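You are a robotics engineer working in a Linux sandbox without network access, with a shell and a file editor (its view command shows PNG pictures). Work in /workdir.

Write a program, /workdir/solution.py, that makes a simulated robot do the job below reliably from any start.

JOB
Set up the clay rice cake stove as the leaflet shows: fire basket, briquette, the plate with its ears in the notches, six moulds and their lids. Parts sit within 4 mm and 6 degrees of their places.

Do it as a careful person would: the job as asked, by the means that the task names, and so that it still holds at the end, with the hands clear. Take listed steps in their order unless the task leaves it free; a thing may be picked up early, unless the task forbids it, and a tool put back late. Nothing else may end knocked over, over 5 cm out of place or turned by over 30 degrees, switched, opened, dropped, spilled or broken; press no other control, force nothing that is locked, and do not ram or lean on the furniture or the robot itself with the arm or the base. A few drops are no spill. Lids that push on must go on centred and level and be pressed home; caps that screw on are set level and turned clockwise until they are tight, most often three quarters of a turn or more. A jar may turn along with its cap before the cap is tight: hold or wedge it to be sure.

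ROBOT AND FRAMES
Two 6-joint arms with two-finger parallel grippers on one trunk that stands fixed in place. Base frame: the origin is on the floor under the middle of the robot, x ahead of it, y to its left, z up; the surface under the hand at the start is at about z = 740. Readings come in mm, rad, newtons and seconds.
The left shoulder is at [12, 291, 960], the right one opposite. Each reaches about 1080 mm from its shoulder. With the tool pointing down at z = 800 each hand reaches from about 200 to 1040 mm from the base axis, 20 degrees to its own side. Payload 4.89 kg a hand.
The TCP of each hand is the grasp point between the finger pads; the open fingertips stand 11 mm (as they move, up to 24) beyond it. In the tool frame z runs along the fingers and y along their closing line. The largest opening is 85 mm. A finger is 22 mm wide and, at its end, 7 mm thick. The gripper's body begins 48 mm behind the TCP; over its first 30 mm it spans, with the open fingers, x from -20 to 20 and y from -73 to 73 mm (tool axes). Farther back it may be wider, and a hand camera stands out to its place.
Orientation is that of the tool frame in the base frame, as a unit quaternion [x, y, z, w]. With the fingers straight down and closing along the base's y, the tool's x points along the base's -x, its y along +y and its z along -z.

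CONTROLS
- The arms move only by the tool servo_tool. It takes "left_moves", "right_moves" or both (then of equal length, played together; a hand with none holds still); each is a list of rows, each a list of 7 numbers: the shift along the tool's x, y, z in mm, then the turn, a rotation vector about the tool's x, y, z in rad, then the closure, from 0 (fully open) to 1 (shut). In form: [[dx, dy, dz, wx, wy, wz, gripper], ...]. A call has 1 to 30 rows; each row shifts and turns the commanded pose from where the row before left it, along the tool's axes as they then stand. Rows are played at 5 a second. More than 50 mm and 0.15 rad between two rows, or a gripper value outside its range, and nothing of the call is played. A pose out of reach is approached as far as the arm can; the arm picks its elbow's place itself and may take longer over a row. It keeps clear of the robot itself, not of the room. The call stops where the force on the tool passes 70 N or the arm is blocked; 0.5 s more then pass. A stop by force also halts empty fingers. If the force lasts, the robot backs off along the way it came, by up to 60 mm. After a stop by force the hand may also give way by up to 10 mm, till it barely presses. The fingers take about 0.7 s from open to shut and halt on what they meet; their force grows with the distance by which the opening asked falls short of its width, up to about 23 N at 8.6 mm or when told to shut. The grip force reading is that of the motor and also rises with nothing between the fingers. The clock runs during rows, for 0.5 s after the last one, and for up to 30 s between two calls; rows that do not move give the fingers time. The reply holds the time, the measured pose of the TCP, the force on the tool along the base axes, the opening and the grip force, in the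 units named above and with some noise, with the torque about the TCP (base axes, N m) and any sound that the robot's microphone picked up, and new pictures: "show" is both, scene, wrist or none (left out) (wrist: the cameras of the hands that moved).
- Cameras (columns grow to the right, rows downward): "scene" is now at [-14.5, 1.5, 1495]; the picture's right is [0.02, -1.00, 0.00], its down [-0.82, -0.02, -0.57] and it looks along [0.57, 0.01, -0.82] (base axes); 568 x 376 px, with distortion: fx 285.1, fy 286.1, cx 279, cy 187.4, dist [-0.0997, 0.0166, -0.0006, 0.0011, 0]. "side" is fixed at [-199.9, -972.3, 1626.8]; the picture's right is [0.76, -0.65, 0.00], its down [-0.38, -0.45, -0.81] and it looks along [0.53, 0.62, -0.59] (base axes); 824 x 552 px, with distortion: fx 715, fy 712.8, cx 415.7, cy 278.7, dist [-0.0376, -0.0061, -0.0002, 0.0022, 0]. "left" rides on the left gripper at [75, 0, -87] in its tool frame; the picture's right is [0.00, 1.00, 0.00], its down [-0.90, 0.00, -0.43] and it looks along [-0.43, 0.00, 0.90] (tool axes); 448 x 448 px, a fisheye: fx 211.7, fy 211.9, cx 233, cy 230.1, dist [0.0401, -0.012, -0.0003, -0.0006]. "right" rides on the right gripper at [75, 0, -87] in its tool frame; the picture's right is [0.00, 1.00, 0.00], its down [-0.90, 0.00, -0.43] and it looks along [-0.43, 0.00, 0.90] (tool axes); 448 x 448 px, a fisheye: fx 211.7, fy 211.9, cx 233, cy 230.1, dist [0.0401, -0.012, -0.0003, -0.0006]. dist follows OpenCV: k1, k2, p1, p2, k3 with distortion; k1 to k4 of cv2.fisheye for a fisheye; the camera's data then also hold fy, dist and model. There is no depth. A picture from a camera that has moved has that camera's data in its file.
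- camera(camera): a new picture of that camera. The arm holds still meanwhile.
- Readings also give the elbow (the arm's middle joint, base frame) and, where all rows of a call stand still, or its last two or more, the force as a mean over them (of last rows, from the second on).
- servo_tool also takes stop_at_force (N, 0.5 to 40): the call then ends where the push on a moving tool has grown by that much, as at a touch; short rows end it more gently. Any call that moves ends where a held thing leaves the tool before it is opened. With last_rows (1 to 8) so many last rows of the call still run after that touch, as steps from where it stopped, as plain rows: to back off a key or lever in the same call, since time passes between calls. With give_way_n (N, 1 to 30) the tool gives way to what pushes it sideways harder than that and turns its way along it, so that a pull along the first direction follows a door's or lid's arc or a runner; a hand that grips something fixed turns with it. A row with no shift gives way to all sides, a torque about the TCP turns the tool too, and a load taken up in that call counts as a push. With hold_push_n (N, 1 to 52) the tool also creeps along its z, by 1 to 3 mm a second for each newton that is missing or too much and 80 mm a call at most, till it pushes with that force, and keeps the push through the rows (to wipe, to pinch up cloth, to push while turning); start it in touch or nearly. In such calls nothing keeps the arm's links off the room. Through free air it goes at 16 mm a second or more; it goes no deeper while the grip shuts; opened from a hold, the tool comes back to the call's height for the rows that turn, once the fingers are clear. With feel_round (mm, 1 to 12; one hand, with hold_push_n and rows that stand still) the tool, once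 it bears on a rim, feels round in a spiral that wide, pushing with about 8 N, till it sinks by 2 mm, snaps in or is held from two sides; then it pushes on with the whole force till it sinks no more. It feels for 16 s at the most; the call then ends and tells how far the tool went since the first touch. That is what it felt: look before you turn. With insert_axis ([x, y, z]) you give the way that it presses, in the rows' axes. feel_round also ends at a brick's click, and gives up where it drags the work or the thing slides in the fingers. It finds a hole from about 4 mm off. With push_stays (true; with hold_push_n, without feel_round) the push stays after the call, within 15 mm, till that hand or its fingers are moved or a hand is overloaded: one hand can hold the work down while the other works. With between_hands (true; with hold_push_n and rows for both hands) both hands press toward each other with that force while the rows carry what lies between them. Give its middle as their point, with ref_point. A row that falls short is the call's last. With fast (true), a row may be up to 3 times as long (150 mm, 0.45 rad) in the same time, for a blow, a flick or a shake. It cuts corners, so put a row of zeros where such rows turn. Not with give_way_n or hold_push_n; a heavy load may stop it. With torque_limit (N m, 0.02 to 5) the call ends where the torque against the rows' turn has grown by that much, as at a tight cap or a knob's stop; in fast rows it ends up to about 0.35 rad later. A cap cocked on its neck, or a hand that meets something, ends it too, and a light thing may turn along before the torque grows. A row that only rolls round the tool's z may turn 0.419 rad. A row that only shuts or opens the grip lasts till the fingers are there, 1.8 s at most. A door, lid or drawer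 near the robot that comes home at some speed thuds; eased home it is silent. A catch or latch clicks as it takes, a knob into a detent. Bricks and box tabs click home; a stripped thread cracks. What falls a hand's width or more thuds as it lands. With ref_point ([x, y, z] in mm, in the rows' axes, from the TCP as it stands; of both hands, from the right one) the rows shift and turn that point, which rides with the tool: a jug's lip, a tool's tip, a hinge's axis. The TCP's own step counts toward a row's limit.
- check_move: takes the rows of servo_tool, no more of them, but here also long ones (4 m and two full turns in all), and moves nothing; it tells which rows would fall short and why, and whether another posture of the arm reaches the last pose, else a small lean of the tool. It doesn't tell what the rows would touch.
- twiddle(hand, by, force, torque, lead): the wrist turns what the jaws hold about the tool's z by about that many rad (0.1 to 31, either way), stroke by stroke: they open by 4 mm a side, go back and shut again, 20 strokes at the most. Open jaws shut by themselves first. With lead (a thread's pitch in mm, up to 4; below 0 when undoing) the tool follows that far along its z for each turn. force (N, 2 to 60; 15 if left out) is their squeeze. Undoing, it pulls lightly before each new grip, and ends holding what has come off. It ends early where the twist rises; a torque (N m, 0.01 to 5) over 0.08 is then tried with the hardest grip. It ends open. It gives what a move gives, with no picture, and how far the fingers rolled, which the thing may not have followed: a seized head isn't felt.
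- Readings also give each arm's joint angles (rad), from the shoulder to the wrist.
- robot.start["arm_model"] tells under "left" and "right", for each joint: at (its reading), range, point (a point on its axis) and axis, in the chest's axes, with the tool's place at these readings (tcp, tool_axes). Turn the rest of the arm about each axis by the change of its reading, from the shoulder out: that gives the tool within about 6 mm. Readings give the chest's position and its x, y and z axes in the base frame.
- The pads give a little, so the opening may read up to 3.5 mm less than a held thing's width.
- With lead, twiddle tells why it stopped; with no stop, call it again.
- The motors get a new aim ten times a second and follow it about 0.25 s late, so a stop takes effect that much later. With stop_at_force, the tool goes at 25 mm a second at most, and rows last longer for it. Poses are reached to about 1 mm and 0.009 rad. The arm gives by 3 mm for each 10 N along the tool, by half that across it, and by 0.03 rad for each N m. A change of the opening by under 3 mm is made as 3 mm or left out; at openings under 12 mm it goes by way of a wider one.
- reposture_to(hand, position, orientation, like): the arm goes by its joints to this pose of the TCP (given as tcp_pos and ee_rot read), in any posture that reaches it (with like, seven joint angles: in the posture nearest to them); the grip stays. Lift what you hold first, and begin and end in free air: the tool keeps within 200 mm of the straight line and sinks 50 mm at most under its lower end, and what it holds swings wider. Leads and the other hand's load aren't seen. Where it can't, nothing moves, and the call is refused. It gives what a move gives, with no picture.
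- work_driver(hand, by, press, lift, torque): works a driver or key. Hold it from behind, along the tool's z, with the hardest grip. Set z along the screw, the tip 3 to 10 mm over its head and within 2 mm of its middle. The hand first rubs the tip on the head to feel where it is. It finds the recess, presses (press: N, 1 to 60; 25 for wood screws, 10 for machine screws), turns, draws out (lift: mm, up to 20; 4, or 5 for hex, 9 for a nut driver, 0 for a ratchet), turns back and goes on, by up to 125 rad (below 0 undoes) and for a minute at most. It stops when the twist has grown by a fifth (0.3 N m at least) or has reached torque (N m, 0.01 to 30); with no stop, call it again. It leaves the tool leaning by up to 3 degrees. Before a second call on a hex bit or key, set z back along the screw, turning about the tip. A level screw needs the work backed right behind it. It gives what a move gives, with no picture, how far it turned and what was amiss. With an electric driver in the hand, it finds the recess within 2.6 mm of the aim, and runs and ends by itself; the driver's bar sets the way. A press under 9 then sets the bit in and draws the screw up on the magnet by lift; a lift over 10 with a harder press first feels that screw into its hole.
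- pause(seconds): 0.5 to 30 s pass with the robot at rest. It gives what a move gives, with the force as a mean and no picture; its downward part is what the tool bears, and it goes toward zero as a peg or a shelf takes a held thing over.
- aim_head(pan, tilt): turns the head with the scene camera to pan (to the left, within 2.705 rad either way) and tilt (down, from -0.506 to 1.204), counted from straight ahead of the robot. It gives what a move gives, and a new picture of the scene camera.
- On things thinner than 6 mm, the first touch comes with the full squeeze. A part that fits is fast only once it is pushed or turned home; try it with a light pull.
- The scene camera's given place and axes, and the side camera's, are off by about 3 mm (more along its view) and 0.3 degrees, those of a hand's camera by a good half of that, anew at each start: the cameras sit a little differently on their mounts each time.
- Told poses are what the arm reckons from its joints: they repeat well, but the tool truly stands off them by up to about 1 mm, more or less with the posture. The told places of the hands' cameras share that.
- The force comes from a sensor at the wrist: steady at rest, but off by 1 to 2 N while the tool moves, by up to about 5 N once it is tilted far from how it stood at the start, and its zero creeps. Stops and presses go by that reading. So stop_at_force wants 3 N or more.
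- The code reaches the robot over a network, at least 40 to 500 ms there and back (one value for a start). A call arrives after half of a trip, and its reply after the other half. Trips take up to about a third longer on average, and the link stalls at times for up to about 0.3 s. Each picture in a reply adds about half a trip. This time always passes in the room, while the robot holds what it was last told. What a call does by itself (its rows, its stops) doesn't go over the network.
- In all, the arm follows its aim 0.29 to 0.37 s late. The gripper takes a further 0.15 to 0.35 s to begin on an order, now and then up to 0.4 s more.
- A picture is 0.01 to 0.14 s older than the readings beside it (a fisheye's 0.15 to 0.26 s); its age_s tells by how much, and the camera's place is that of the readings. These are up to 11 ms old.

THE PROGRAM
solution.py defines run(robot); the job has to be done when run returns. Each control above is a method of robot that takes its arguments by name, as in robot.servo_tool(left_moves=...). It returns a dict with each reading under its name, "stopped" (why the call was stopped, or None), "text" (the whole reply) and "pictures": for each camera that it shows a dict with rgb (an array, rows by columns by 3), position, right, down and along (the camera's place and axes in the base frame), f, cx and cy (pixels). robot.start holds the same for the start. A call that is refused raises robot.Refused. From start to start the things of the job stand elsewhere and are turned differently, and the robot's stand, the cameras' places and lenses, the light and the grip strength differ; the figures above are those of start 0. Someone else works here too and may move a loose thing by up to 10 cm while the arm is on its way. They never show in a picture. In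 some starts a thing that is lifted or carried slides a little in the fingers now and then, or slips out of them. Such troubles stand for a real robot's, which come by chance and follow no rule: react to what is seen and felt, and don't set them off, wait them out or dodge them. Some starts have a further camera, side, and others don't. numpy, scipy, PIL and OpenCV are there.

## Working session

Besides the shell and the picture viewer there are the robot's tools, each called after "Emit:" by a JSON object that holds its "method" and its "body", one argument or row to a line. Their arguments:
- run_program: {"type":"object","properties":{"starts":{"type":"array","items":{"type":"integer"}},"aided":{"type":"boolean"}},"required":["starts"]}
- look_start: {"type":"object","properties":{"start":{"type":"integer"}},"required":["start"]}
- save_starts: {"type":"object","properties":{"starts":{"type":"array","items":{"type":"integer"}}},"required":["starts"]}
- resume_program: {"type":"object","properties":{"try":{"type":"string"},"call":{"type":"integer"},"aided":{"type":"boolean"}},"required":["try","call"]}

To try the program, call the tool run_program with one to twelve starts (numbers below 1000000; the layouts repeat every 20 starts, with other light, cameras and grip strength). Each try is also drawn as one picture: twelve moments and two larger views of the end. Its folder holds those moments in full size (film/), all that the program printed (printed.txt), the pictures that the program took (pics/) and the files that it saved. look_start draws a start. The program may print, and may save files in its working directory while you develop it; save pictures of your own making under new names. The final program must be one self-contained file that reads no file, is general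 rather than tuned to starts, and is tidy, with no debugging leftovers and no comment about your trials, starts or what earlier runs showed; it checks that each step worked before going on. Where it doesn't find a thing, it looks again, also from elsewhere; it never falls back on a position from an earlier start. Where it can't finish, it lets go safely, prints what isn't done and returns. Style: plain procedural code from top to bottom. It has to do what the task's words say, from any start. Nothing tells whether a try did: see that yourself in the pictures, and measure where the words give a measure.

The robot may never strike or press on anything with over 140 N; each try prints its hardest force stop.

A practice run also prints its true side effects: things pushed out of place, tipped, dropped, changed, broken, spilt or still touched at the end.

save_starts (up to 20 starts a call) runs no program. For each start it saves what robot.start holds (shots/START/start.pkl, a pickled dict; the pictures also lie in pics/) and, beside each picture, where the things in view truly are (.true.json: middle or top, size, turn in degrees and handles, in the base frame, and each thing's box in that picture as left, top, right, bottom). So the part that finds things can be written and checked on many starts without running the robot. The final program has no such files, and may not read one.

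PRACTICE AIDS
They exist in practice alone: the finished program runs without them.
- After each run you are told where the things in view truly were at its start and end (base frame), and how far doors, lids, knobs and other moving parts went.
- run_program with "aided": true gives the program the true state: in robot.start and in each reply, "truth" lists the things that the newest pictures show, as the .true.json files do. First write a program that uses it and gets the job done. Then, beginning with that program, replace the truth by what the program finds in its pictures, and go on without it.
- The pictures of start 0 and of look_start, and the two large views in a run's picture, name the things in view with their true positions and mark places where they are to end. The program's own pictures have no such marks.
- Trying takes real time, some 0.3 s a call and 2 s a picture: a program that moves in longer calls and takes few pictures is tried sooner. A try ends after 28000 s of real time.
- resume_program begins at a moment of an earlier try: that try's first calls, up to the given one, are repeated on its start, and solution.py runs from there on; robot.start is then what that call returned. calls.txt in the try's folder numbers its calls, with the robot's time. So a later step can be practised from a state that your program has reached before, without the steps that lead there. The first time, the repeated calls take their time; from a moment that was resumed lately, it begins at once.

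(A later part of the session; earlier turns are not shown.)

```bash
cd /workdir && cat src/d_find.py
```

```text
# ---------------------------------------------------------------- keeping track of the parts

COUNT = {"basket": 1, "briquette": 1, "plate": 1, "mould": 6, "lid": 6}


def loose(job, kind=None):
    return [part for part in job["parts"] if not part["seat"] and kind in (None, part["kind"])]


def seated(job, seat):
    return next((part for part in job["parts"] if part["seat"] == seat), None)


def all_but(job, part):
    return [other for other in job["parts"] if other is not part]


def missing(job):
    return [kind for kind, count in COUNT.items() if sum(part["kind"] == kind for part in job["parts"]) < count]


def seat_pose(job, seat):
    """Where a part belongs, given where the parts under it sit."""
    kind, number = seat
    if kind == "mould":
        plate = seated(job, ("plate", 0))["pose"]
        return plate @ shift(*hole_centres()[number], PLATE_THICK - 17)
    if kind == "lid":
        return seated(job, ("mould", number))["pose"] @ shift(z=24)
    return job["parts"][0]["pose"] @ shift(z={"basket": 44, "briquette": 48, "plate": LEDGE}[kind])


def empty_seats(job):
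    """The seats still to fill, in the leaflet's order; of the plate's holes, those far from the right hand first."""
    plate = seated(job, ("plate", 0))
    holes = np.argsort(-apply(plate["pose"], np.c_[hole_centres(), np.zeros(6)])[:, 1]) if plate else range(6)
    seats = [(kind, int(number)) for kind, count in COUNT.items() for number in (holes if count > 1 else [0])]
    return [seat for seat in seats if not seated(job, seat)]


def in_seat(job, views, seat):
    """The part in a seat if the pictures show it sitting right, else None."""
    kind, target = seat[0], seat_pose(job, seat)
    others = all_but(job, seated(job, seat))
    pose, support, _ = fit(kind, target, views, LEVEL, others, (6, 4, 2.5, 2))
    colours = np.mean([colour_match(view, kind, pose, others)[0] for view in views])
    turned = abs(yaw_of(invert(target) @ pose)) * (kind == "plate")
    tilt = tilt_of(fit(kind, pose, views, NEARLY, others, (4, 2.5, 2))[0]) * (kind != "lid")
    if support < PROOF[kind][0] or colours < 0.8 or apart(pose, target) > 3.2 or max(turned, tilt) > 4.5:
        return None
    # What goes on top is aimed between this part's middle and the middle of its seat.
    return dict(new_part(kind, pose if kind == "plate" else shift(*(pose - target)[:2, 3] / 2) @ target), seat=seat)


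def forget(job, part):
    """Drop a part from the list, and note its last place as one to search."""
    job["parts"] = all_but(job, part)
    job["suspects"].append(part["pose"][:3, 3])


def update_parts(job, view, expected=()):
    """Bring the parts that stand on the table up to date from a picture; gives those that it shows."""
    fixed = [part for part in job["parts"] if part["seat"] or part["views"]]
    kinds = [kind for kind, count in COUNT.items() if sum(part["kind"] == kind for part in fixed) < count]
    shown = []
    for new in standing_parts(view, kinds, fixed, expected):
        place = new["pose"][:3, 3]
        if new["range"] > 620 or min(ground_at(job["ground"], layer, place) for layer in ("inland", "room")) <= 0:
            continue
        rivals = [part for part in loose(job) if not part["views"] and overlap(part, new)]
        same = [part for part in rivals if part["kind"] == new["kind"]]
        if same:
            if new["range"] < 1.3 * same[0]["range"] or apart(new["pose"], same[0]["pose"]) > 8:
                same[0].update(pose=new["pose"], range=new["range"])
            shown.append(same[0])
        elif all(new["range"] < part["range"] for part in rivals):
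            for part in rivals:
                job["parts"] = all_but(job, part)
            job["parts"].append(new)
            shown.append(new)
    for part in loose(job):
        if not part["views"] and not any(part is other for other in shown) and bare(view, part, fixed):
            forget(job, part)
    return shown


def hand_for(job, spot):
    """The hand in use if it can look at a spot, else the one nearer to it."""
    far = {hand: np.linalg.norm(spot[:2] - job["shoulder"][hand][:2]) for hand in job["shoulder"]}
    return job["hand"] if far[job["hand"]] < 780 else min(far, key=far.get)


def inspect(job, spot):
    """Look at a spot from three sides, and list the missing parts that lie near it, whichever way up.

    Gives the places farther off that are worth a look of their own.
    """
    hand = hand_for(job, spot)
    use(job, hand)
    height = 200 if np.linalg.norm(spot[:2] - job["parts"][0]["pose"][:2, 3]) < 130 else 150
    views = [look_down(job, hand, spot + offset, height) for offset in circle(65, 0, 3)[:, :3]]
    for kind, count in COUNT.items():
        for part in loose(job, kind)[count - sum(bool(seated(job, (kind, n))) for n in range(count)):]:
            job["parts"] = all_but(job, part)
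    for part in loose(job):
        if np.linalg.norm(part["pose"][:2, 3] - spot[:2]) < 160:
            pose, quality = rate_pose(part["kind"], part["pose"], views, all_but(job, part), (4, 2, 2))
            if quality < 0.3 or np.linalg.norm((pose - part["pose"])[:3, 3]) > 8:
                job["parts"] = all_but(job, part)
    for seat in empty_seats(job):
        if seat[0] == empty_seats(job)[0][0] and seat[0] in missing(job) and height == 200:
            job["parts"] += filter(None, [in_seat(job, views, seat)])
    farther = []
    for kind in missing(job) * 2:
        if kind not in missing(job):
            continue
        places = odd_spots(views, kind, job["parts"], job["ground"], spot, 300)
        near = [place for place in places if np.linalg.norm(place[:2] - spot[:2]) < 170]
        farther += [place for place in places if np.linalg.norm(place[:2] - spot[:2]) >= 170]
        if kind == "briquette" and seated(job, ("basket", 0)) and height == 200:
            near.append(apply(seated(job, ("basket", 0))["pose"], [0, 0, 30]))
        pose, quality = max((lying_part(kind, place, views, job["parts"]) for place in near),
                            key=lambda entry: entry[1], default=(None, 0))
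        if quality > 0.3:
            part = new_part(kind, pose)
            if tilt_of(pose) < 8 and pose[2, 3] < TABLE + 4:
                part["pose"] = shift(*pose[:2, 3], TABLE) @ turn(z=yaw_of(pose) * (kind == "plate"))
            else:
                part["views"] = views
            job["parts"].append(part)
    return farther


def search(job, kind):
    """Look where parts went missing and, while none of a kind is at hand, over the whole table."""
    for _ in range(3):
        if job["suspects"] and missing(job):
            job["suspects"] += inspect(job, job["suspects"].pop())[::-1]
    job["suspects"] = []
    if loose(job, kind):
        return
    spots = level_grid(job["parts"][0]["pose"][:2, 3], 750, 250, TABLE).reshape(-1, 3)
    spots = spots[ground_at(job["ground"], "inland", spots) > 20]
    spots = spots[ground_at(job["ground"], "room", spots) > -60]
    views = []
    for spot in sorted(spots, key=lambda spot: (spot[1] * job["shoulder"][job["hand"]][1] < 0, abs(spot[1]))):
        use(job, "left" if spot[1] > 0 else "right")
        views.append(look_down(job, job["hand"], spot, 300))
        update_parts(job, views[-1])
        if loose(job, kind):
            return
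    for spot in odd_spots(views, kind, job["parts"], job["ground"], job["parts"][0]["pose"][:2, 3], 800):
        if not loose(job, kind):
            inspect(job, spot)


# ---------------------------------------------------------------- the brazier

def spot_brazier(job, views):
    """The brazier's rough place, from these pictures or else from new ones of the head's camera."""
    for pan in (0.0, 0.5, -0.5, 0.0):
        found = [part for view in views for part in standing_parts(view, ["brazier"])]
        if found:
            return min(found, key=lambda part: part["range"])["pose"]
        for hand in job["aim"]:
            park(job, hand)
        job["reading"] = job["robot"].aim_head(pan=pan, tilt=0.95)
        views = [make_view(job["reading"]["pictures"]["scene"])] + [look(job, hand) for hand in job["aim"]]
    raise Stuck("the brazier is nowhere to be seen")


def measure_brazier(job, hand):
    """Look into the brazier with the hand turned three ways: that gives its pose and the camera's own error."""
    brazier = job["parts"][0]
    use(job, hand)
    job["mount"].pop(hand, None)
    side = np.sign(job["shoulder"][hand][1])
    for _ in range(3):
        middle = brazier["pose"][:3, 3]
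        views = [look_down(job, hand, middle + [ahead, 0, 0], height, yaw)
                 for ahead, height, yaw in ((0, 215, 85 * side), (0, 215, -85 * side), (0, 215, 0), (-50, 160, 0))]
        pose, _, _ = fit("brazier", brazier["pose"], views, LEVEL, reaches=(20, 10, 5))
        pose = pose @ turn(z=best_yaw(views, "brazier", pose))
        pose, support, mount = fit("brazier", pose, views, LEVEL, reaches=(8, 5, 3, 2, 2, 2), mount_freedom=MOUNT)
        if support > 0.6:
            brazier["pose"], job["mount"][hand] = pose, mount
            return [dict(view, pose=view["pose"] @ mount) for view in views]
        brazier["pose"] = spot_brazier(job, views)
    raise Stuck("the brazier can't be measured")


def survey(job):
    """Find the brazier, the leaflet and the loose parts."""
    start = job["robot"].start["pictures"]
    views = [make_view(start[hand], FULL_OPENING) for hand in job["aim"]]
    brazier = new_part("brazier", spot_brazier(job, views + [make_view(start["scene"])]))
    brazier["seat"] = ("brazier", 0)
    job["parts"].append(brazier)
    for hand, aside in (("left", 270), ("right", -330)):
        job["hand"] = hand
        use(job, hand)
        views.append(look_down(job, hand, brazier["pose"][:3, 3] + [-55, aside, 0], 300))
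        job["ground"] = map_ground(views, job["parts"])
    for hand in ("right", "left"):
        views += measure_brazier(job, hand)
    job["ground"] = map_ground(views, job["parts"])
    for view in views:
        update_parts(job, view)
    job["ground"] = map_ground(views, job["parts"])
    job["suspects"] = []


def follow_stove(job, view, load):
    """Check in a picture that the stove stands where it stood, and take up any small difference."""
    anchor = seated(job, ("plate", 0)) or job["parts"][0]
    pose, support, _ = fit(anchor["kind"], anchor["pose"], [view], LEVEL, all_but(job, anchor) + load, (6, 4, 2.5, 2))
    if support < 0.45:
        return False
    change = pose @ invert(anchor["pose"])
    if anchor["kind"] == "brazier":
        change = shift(*(pose - anchor["pose"])[:2, 3])
    for part in job["parts"]:
        if part["seat"]:
            part["pose"] = change @ part["pose"]
    return True


def refind_stove(job, hand):
    """Find the stove again, with all that sits in it, after it was moved."""
    brazier, plate = job["parts"][0], seated(job, ("plate", 0))
    before = brazier["pose"]
    views = [look_down(job, hand, before[:3, 3] + offset, 260) for offset in circle(50, 0, 3)[:, :3]]
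    starts = [shift(*spot, TABLE) for view in views for spot in likely_spots(view, "brazier", 250)[:1]] + [before]
    pose, support, _ = max((fit("brazier", start, views, LEVEL, reaches=(14, 8, 4, 2)) for start in starts),
                           key=lambda entry: entry[1])
    if support < 0.4:
        raise Stuck("the stove is no longer to be seen")
    pose = shift(*pose[:3, 3]) @ turn(z=yaw_of(before))
    if plate:
        above = pose @ invert(before) @ plate["pose"]
        pose = pose @ turn(z=best_yaw(views, "plate", above))
    else:
        pose = fit("brazier", pose @ turn(z=best_yaw(views, "brazier", pose)), views, LEVEL)[0]
    for part in job["parts"]:
        if part["seat"]:
            part["pose"] = pose @ invert(before) @ part["pose"]
```

```bash
cd /workdir && cat src/e_work.py; cat dev/lib.py; cat dev/sub.py; cat dev/logsum.py
```

```text
# ---------------------------------------------------------------- choosing a grip

# Where the fingers meet a part (radius, height, lean of the wall), its width there, the openings for
# taking it and letting it go, how deep the tips go, and between which tilts of the part the grip serves.
Grip = collections.namedtuple("Grip", "radius height wall width wide narrow depths tilts")
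GRIPS = {
    "basket": [Grip(45.7, 26, 11, 3, 26, 14, (8, 5), (0, 180))],
    "briquette": [Grip(0, 29, 0, 57, 80, 66, (6, 2), (0, 180))],
    "plate": [Grip(0, 35, 0, 30.5, 60, 50, (15, 10), (0, 180))],
    "mould": [Grip(0, 23.5, 0, 57.5, 76, 66, (6, 3, 1), (0, 180))],
    "lid": [Grip(0, 27, 0, 16.5, 40, 30, (8, 5, 2), (0, 70)), Grip(0, 7, 0, 56, 76, 68, (8, 5, 2), (25, 180))],
}
# A part that touches higher than this above its seat has met a rim.
PLAY = {"basket": 3.5, "briquette": 8.0, "plate": 7.0, "mould": 6.5, "lid": 3.5}
HOVER = 45.0
UPRIGHT = 25.0  # a part that leans more is first stood on the table


def realign(old, new):
    """The new pose of a round part, with no turn about its own axis from the old one."""
    return new @ turn(z=-yaw_of(invert(old) @ new))


def free_spot(job, hand, kind, near):
    """A roomy place on the table, in easy reach, where a part can be stood for a moment."""
    spots = level_grid(near, 400, 20, TABLE).reshape(-1, 3)
    room = np.minimum(ground_at(job["ground"], "room", spots), ground_at(job["ground"], "inland", spots) + 70)
    for part in job["parts"]:
        tall = 50 * (part["kind"] == "brazier")
        gap = np.linalg.norm(spots[:, :2] - part["pose"][:2, 3], axis=1) - SHAPES[part["kind"]]["radius"] - tall
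        room = np.minimum(room, gap)
    room -= SHAPES[kind]["radius"]
    far = np.linalg.norm(spots[:, :2] - job["shoulder"][hand][:2], axis=1)
    cost = 4 * np.maximum(110 - room, 0) + 0.5 * np.linalg.norm(spots[:, :2] - near[:2], axis=1)
    cost += 2 * np.maximum(np.abs(far - 560) - 130, 0)
    cost += 1e4 * (ground_at(job["ground"], "inland", spots) < SHAPES[kind]["radius"] + 20)
    return spots[cost.argmin()]


def ranked(options, further_cost):
    """Options (cost, value) by their whole cost; the further cost is worked out only where it can matter."""
    rated, best = [], np.inf
    for cost, value in sorted(options, key=lambda option: option[0]):
        if cost < best:
            rated.append((cost + further_cost(value), value))
            best = min(best, rated[-1][0])
    return sorted((option for option in rated if option[0] < np.inf), key=lambda option: option[0])


def placings(job, hand, load, seat, spot):
    """The poses in which a held part can be put in its seat or, with no seat, on a spot of the table."""
    kind, grip = load["kind"], load["grip"]
    if seat:
        poses = [(0, seat_pose(job, seat) @ turn(z=yaw)) for yaw in range(0, 360, 180 if kind == "plate" else 15)]
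    else:
        poses = []
        for tilt in range(-load["most tilt"], load["most tilt"] + 1, 10):
            lowest = apply(turn(y=tilt), SHAPES[kind]["curves"][:, :3])[:, 2].min()
            poses += [(2.5 * abs(tilt), shift(*spot) @ turn(z=yaw) @ shift(z=-lowest) @ turn(y=tilt))
                      for yaw in range(0, 360, 30)]
    tool_in_part = invert(load["pose"])
    options = [(cost + wrist_of(job, hand, pose @ tool_in_part)[1], pose) for cost, pose in poses]
    return ranked(options, lambda pose: crowding(job, hand, shift(z=3) @ pose @ tool_in_part,
                                                 (grip.narrow, grip.width), job["parts"]))


def plan_grasp(job, hand, part, seat):
    """The grip, and the part's pose in the hand, that suit both the taking and the putting down."""
    kind, tilt = part["kind"], tilt_of(part["pose"])
    rest = dict(job, parts=all_but(job, part))
    spot = free_spot(rest, hand, kind, part["pose"][:3, 3])
    heading = np.degrees(np.arctan2(part["pose"][1, 2], part["pose"][0, 2])) * (tilt > 1)
    pose = part["pose"] if kind == "plate" else realign(turn(z=heading) @ turn(y=tilt), part["pose"])
    most_tilt = 0 if kind == "plate" else 90 if tilt > 140 or part["pose"][2, 3] > TABLE + 40 else 30 + 20 * (kind == "lid")
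    options = []
    for grip in GRIPS[kind]:
        if not grip.tilts[0] <= tilt <= grip.tilts[1]:
            continue
        for pitch in range(-170, 181, 10) if tilt > UPRIGHT else (0, -15, 15, -30, 30, -42, 42):
            for depth in grip.depths:
                tool = (shift(0, grip.radius, grip.height) @ turn(x=-grip.wall) @ turn(y=pitch) @ DOWN
                        @ shift(z=depth - tip_reach(grip.width)))
                if distance_to(kind, apply(tool, hand_points(grip.width + 6)))[0].min() < 0.5:
                    continue
                for yaw in range(0, 360, 15):
                    if tilt > UPRIGHT and abs((pose @ turn(z=yaw))[2, 1]) > 0.4:
                        continue
                    strain = wrist_of(job, hand, pose @ turn(z=yaw) @ tool)[1] + 4 * (grip.depths[0] - depth)
                    for wide in (grip.wide, grip.narrow):
                        in_hand = invert(turn(z=yaw * (kind == "plate")) @ tool)
                        load = {"kind": kind, "grip": grip, "pose": in_hand, "most tilt": most_tilt}
                        options.append((strain + 25 * (wide < grip.wide), (load, pose @ turn(z=yaw) @ tool, wide)))
    place_costs = {}

    def further_cost(option):
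        load, tool, wide = option
        cost = crowding(job, hand, tool, (wide, load["grip"].width), rest["parts"])
        cost += 30 * sum(np.allclose(split(tool), split(before), 0, 20) for before in job["tried"])
        key = load["pose"].tobytes()
        if cost < np.inf and key not in place_costs:
            direct = placings(rest, hand, load, seat, spot) if tilt <= UPRIGHT else []
            via_table = [] if direct else placings(rest, hand, load, None, spot)
            place_costs[key] = direct[0][0] if direct else 100 + via_table[0][0] if via_table else np.inf
        return cost + place_costs.get(key, 0)

    for _, (load, tool, wide) in ranked(options, further_cost)[:20]:
        if in_reach(job, hand, [tool @ shift(z=-HOVER), tool]):
            return dict(load, direct=tilt <= UPRIGHT), tool, wide
    return None


# ---------------------------------------------------------------- taking and placing

def take(job, hand, part, load, tool, wide):
    """Look at a part from close by, grip it and lift it; tells whether the hand holds it."""
    kind, planned = part["kind"], part["pose"]
    job["tried"].append(tool)
    job["opening"][hand] = wide
    if not travel(job, hand, tool @ shift(z=-HOVER)):
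        return False
    view = look(job, hand)
    if part["views"]:
        part["pose"], quality = rate_pose(kind, planned, part["views"] + [view] * 2, all_but(job, part), (5, 3, 2, 2))
        there = quality > 0.25 and colour_match(view, kind, part["pose"], all_but(job, part))[0] > 0.6
    else:
        part["range"] = np.inf
        there = any(part is other for other in update_parts(job, view, [part]))
    if not there:
        forget(job, part)
        return False
    pose = part["pose"] if kind == "plate" else realign(planned, part["pose"])
    tool = pose @ invert(planned) @ tool
    if apart(pose, planned) > 15 or np.isinf(crowding(job, hand, tool, (wide,), all_but(job, part))):
        return False
    tool = corrected(job, hand, tool)
    above = tool @ shift(z=-HOVER + 5)
    reached = move(job, hand, [above, tool], 10.0, stop_at_force=6)
    if reached:
        set_fingers(job, hand, 0)
    forget(job, part)
    if not reached or abs(opening_of(job, hand) - load["grip"].width - 1) > 4.5:
        set_fingers(job, hand, wide)
        move(job, hand, [above])
        return False
    load["width"] = opening_of(job, hand)
    job["suspects"].pop()
    job["tried"].pop()
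    job["load"] = load
    move(job, hand, [shift(z=25) @ tool], 15.0)
    return check_load(job, hand) is not None


def check_load(job, hand):
    """See how the part lies in the hand; gives the picture, or None once the hand is empty."""
    load = job["load"]
    kind, view, tool = load["kind"], look(job, hand), tool_pose(job, hand)
    expected = tool @ load["pose"]
    if abs(opening_of(job, hand) - load["width"]) > 3.5 or opening_of(job, hand) < 2.5:
        print(f"The {kind} has slipped out of the hand; looking for it.")
        job["suspects"].append(expected[:3, 3])
        job["load"] = None
        return None
    pads = tool @ shift(z=tip_reach(load["width"]) - 8)
    firm, slid = (fit(kind, shift(z=-slide) @ expected, [view], IN_HAND, job["parts"], frame=pads) for slide in (0, 6))
    pose, support, _ = slid if slid[1] > firm[1] + 0.1 else firm
    if support > 0.4:
        load["pose"] = invert(tool) @ (pose if kind == "plate" else realign(expected, pose))
    elif colour_match(view, kind, expected, job["parts"])[0] < 0.8:
        load["direct"] = False
    return view


def release(job, hand):
    """Open the fingers and draw them off the part."""
    set_fingers(job, hand, job["load"]["grip"].narrow)
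    job["load"] = None
    move(job, hand, [job["aim"][hand] @ shift(z=-HOVER)], 25.0)


def lower(job, hand, goal):
    """Go down to a pose and a little beyond until the part touches; gives how far above the pose that was."""
    top = max(job["aim"][hand][2, 3] - goal[2, 3] - 2, 18)
    for heights in ((top, 16), (15, *range(8, -9, -2))):
        aim = corrected(job, hand, goal)
        if not move(job, hand, [shift(z=z) @ aim for z in heights], 10.0, stop_at_force=4):
            break
    return tool_pose(job, hand)[2, 3] - goal[2, 3]


def let_go(job, hand):
    """Set the held part down on whatever is under it, and note the place."""
    load, tool = job["load"], job["aim"][hand]
    lowest = apply(tool @ load["pose"], SHAPES[load["kind"]]["curves"][:, :3])[:, 2].min()
    lower(job, hand, shift(z=TABLE - lowest) @ tool)
    job["suspects"].append((tool_pose(job, hand) @ load["pose"])[:3, 3])
    release(job, hand)


def carry(job, hand, seat):
    """Carry the held part to above its seat, or with none above a free spot; gives the pose that it is to get."""
    load = job["load"]
    spot = free_spot(job, hand, load["kind"], (job["aim"][hand] @ load["pose"])[:3, 3])
    for _, pose in placings(job, hand, load, seat, spot)[:12]:
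        rise = max(40 if load["kind"] == "lid" else 25, TABLE + 135 - pose[2, 3]) if seat else 25
        tool = pose @ invert(load["pose"])
        if in_reach(job, hand, [shift(z=rise) @ tool, tool]):
            travel(job, hand, shift(z=rise) @ tool, load)
            return pose
    return None


def stand_on_table(job, hand):
    """Set the held part down on a free spot, as upright as the hand can."""
    pose = carry(job, hand, None)
    if check_load(job, hand) is None:
        return
    if pose is not None and apart(tool_pose(job, hand) @ job["load"]["pose"], pose) < 15:
        move(job, hand, [shift(z=20) @ pose @ invert(job["load"]["pose"])], 15.0)
    let_go(job, hand)


def put(job, hand, seat):
    """Bring the held part to its seat, feel it home and let it go; tells whether it got so far."""
    load = job["load"]
    pose = carry(job, hand, seat)
    for _ in range(3 if pose is not None else 0):
        offset = invert(seat_pose(job, seat)) @ pose
        view = check_load(job, hand)
        if view is None:
            return False
        held = tool_pose(job, hand) @ load["pose"]
        if apart(held, pose) > 15 or not load["direct"]:
            break
        if not follow_stove(job, view, [new_part(load["kind"], held)]):
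            job["stove moved"] = True
            break
        pose = seat_pose(job, seat) @ offset
        goal, above = pose @ invert(load["pose"]), job["aim"][hand]
        gap = lower(job, hand, goal)
        if abs(opening_of(job, hand) - load["width"]) < 3.5 and gap < PLAY[load["kind"]]:
            release(job, hand)
            return True
        move(job, hand, [shift(z=above[2, 3] - job["aim"][hand][2, 3]) @ job["aim"][hand]], 15.0)
    stand_on_table(job, hand)
    return False


def fill_seat(job, seat):
    """One try at getting a part into its seat."""
    kind, brazier = seat[0], job["parts"][0]
    if job.pop("stove moved", False):
        refind_stove(job, job["hand"])
    search(job, kind)
    if not loose(job, kind):
        raise Stuck(f"no loose {kind} is to be seen")
    part = min(loose(job, kind), key=lambda part: apart(part["pose"], brazier["pose"]) + 400 * part["failures"]
               - 300 * bool(part["views"]))
    job["headroom"] = max(SHAPES[other["kind"]]["height"] for other in loose(job))
    hands = ("right", "left") if (kind in ("mould", "lid")) != (part["failures"] % 3 == 2) else ("left", "right")
    if 520 < part["range"] < np.inf:
        use(job, hands[0])
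        if not any(part is other for other in update_parts(job, look_down(job, hands[0], part["pose"][:3, 3], 200))):
            forget(job, part)
            return
    for hand in hands:
        use(job, hand)
        plan = plan_grasp(job, hand, part, seat)
        if plan:
            break
    if not plan or not take(job, hand, part, *plan):
        part["failures"] += 1
        return
    if not job["load"]["direct"]:
        stand_on_table(job, hand)
    elif put(job, hand, seat):
        part = in_seat(job, [look(job, hand)], seat)
        if part:
            job["parts"].append(part)
        else:
            job["suspects"].append(seat_pose(job, seat)[:3, 3])


def review(job, kind):
    """Look over all the moulds or lids together, and give up the seats where one has come adrift."""
    hand = job["hand"]
    view = look_down(job, hand, job["parts"][0]["pose"][:3, 3], 210)
    follow_stove(job, view, [])
    for seat in [(kind, number) for number in range(COUNT[kind])]:
        spot = seat_pose(job, seat)[:3, 3]
        if in_seat(job, [view], seat) is None and in_seat(job, [look_down(job, hand, spot, 180)], seat) is None:
            forget(job, seated(job, seat))


def run(robot):
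    hands = ("left", "right")
    job = {"robot": robot, "reading": robot.start, "parts": [], "suspects": [], "tried": [], "mount": {}, "hand": "left",
           "bumps": 0, "load": None, "headroom": SHAPES["plate"]["height"], "opening": dict.fromkeys(hands, FULL_OPENING),
           "shoulder": {hand: np.add(robot.start["chest position"], robot.start["arm_model"][hand]["point"][0])
                        for hand in hands}}
    job["aim"] = {hand: tool_pose(job, hand) for hand in hands}
    job["ground"] = map_ground([make_view(robot.start["pictures"][hand], FULL_OPENING) for hand in hands], [])
    try:
        survey(job)
        for _ in range(60):
            if not empty_seats(job):
                break
            kind, number = empty_seats(job)[0]
            fill_seat(job, (kind, number))
            if COUNT[kind] > 1 and all(seat[0] != kind for seat in empty_seats(job)):
                review(job, kind)
    except (Stuck, robot.Refused) as trouble:
        print("Stopping:", trouble)
    if job["load"]:
        let_go(job, job["hand"])
    for hand in hands:
        park(job, hand)
    left = collections.Counter(kind for kind, _ in empty_seats(job))
    print("Not in place: " + ", ".join(f"{count} x {kind}" for kind, count in left.items()) if left
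          else "The stove is set up.")
import sys, pickle, json, glob, time
sys.path.insert(0,'/workdir/dev')
from PIL import Image
for _f in sorted(glob.glob('/workdir/src/[a-z]_*.py')): exec(compile(open(_f).read(),_f,'exec'))
from geo import mosaic, gamma, load
NAMES={'fire basket':'basket','charcoal briquette':'briquette','mould plate':'plate','clay mould':'mould','clay lid':'lid','clay brazier':'brazier'}
def tpose(t):
    k=NAMES[t['name']]
    return shift(t['centre'][0],t['centre'][1],t['foot_top_z'][0] if t['tilt']==0 else t['centre'][2]-SHAPES[k]['height']/2)@turn(z=t['yaw'])
def shots(run): return {s[0]:s for s in pickle.load(open(f'/workdir/runs/{run}/shots.pkl','rb'))}
def draw(view,kind,pose,scale=3,half=None,g=0.7,out=None):
    e=outline(kind,(invert(pose)@view['pose'])[:3,3]); px=project(view,apply(pose,e[0]))
    c=project(view,apply(pose,[0,0,SHAPES[kind]['height']/2]))
    half=half or int(np.abs(px-c).max()+10); out=out or 2*half*scale; scale=out/(2*half)
    M=np.array([[-scale,0,out/2+scale*c[0]],[0,-scale,out/2+scale*c[1]]])
    im=cv2.warpAffine(gamma(view['rgb'],g),M,(out,out),flags=cv2.INTER_CUBIC)
    ok=sample(view['clear'],px[None])[0]>0.99
    for p,o in zip(px,ok):
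        q=M@[p[0],p[1],1]; cv2.circle(im,(int(round(q[0])),int(round(q[1]))),1,(0,255,0) if o else (0,0,255),-1)
    return im
def classes(view):
    pal=np.array([[230,220,60],[255,60,0],[120,60,140],[0,0,0],[255,255,255]])
    im=np.dstack(view['colours'])@pal
    return (im*(0.5+0.5*view['clear'][...,None])+(1-view['clear'][...,None])*np.array([0,100,60])).astype(np.uint8)[::-1,::-1]
def all_views(step=1):
    """(tag, view, truth parts) from the old aided runs, new-format runs and the start pictures"""
    M=pickle.load(open('/workdir/dev/mounts.pkl','rb'))
    def tp(T): return [{'kind':NAMES[t['name']],'pose':tpose(t),'tilt':t['tilt']} for t in T if t['name'] in NAMES]
    for run in ['005_start0','006_start1','006_start9','006_start10']:
        for name,(n,pic,T,p,R,o) in list(shots(run).items())[::step]:
            if p is None or not any(k in name for k in ('hover','after','survey','brazier','done')): continue
            hand='right' if ('mould' in name or 'lid' in name or 'right' in name) else 'left'
            yield run+name,make_view(pic,o,nudge(M[run,hand])),tp(T)
    for s in pickle.load(open('/workdir/runs/009_start0/shots.pkl','rb'))[:12]:
        yield '009_%.0f'%s[0],make_view(s[2],s[5],s[6] if s[6] is not None else np.eye(4)),tp(s[3])
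    for k in range(20):
        st=pickle.load(open(f'/workdir/shots/{k}/start.pkl','rb'))
        T=[]
        for f in glob.glob(f'/workdir/shots/{k}/pics/*.true.json'): T+=[t for t in json.load(open(f))['things'] if not any(t['centre']==u['centre'] for u in T)]
        for h in ('left','right'): yield f'start{k}{h}',make_view(st['pictures'][h],85.2),tp(T)
def newshots(run): return pickle.load(open(glob.glob(f'/workdir/runs/{run}*/shots.pkl')[0],'rb'))
def sview(s): return make_view(s[2],s[5],s[6] if s[6] is not None else np.eye(4))
def sparts(s): return [dict(p,views=[]) for p in s[7]]
def struth(s,kind,near):
    T=[t for t in s[3] if NAMES.get(t['name'])==kind]
    return min(T,key=lambda t:np.linalg.norm(np.array(t['centre'])-near))
A,B,C,D,W=['/workdir/src/'+f for f in ('a_geo.py','b_see.py','c_move.py','d_find.py','e_work.py')]
def sub(f,a,b):
    s=open(f).read(); assert s.count(a)==1,(f,a,s.count(a)); open(f,'w').write(s.replace(a,b))
def subdef(f,name,new):
    """replace the top-level def `name` by new text"""
    import re
    s=open(f).read(); i=s.index('\ndef '+name+'(')+1
    m=re.search(r'\n\n\n',s[i:]); j=i+m.start() if m else len(s.rstrip('\n'))
    open(f,'w').write(s[:i]+new.strip('\n')+s[j:])
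import sys,re,glob,numpy as np,collections
np.set_printoptions(precision=2,suppress=True,linewidth=200)
G=collections.defaultdict(list); 
for d in sorted(sum([glob.glob('/workdir/runs/'+a+'*') for a in sys.argv[1:]],[])):
    try: L=open(d+'/log.txt').read().splitlines()
    except Exception: print(d,'no log'); continue
    print('==',d.split('/')[-1],len(L),L[-1][:7]); kind=None; prev=None
    for l in L:
        m=re.search(r"PLAN \('(\w+)'",l)
        if m: kind=m.group(1); prev=None
        m=re.search(r'gap (\S+)',l)
        if m: G[kind,'gap'].append(float(m.group(1)))
        m=re.search(r"load \(array\(\[(.*?)\]\), array\(\[(.*?)\]\).*sup ([\d.]+)",l)
        if m:
            G[kind,'load sup'].append(float(m.group(3))); p=np.array(eval(m.group(1)+','+m.group(2)))
            if prev is not None and (np.abs(p-prev)>[2,2,2,4,4]).any(): print('  slide',kind,l[:7],p-prev)
            prev=p
        m=re.search(r'stove True sup ([\d.]+)',l)
        if m: G[kind,'stove sup'].append(float(m.group(1)))
        m=re.search(r"seat \('(\w+)'.*\(array\(\[(.*?)\]\).*\[([\d.]+), ([\d.]+)\] target",l)
        if m: G[m.group(1),'seat sup'].append(float(m.group(3))); G[m.group(1),'seat off'].append(np.hypot(*eval(m.group(2))))
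        bad=('move' in l and 'False' in l and 'as much as was asked' not in l) or ('move' not in l and 'False' in l and 'PLAN' not in l) or re.search('INSPECT|lying|REFIND|LET GO|out of reach|hook error|survey|None cpu|False_|NOTE',l)
        if bad: print('  ',l[:230])
for k in sorted(G): print(k,len(G[k]),np.percentile(G[k],[0,5,50,95,100]))
```

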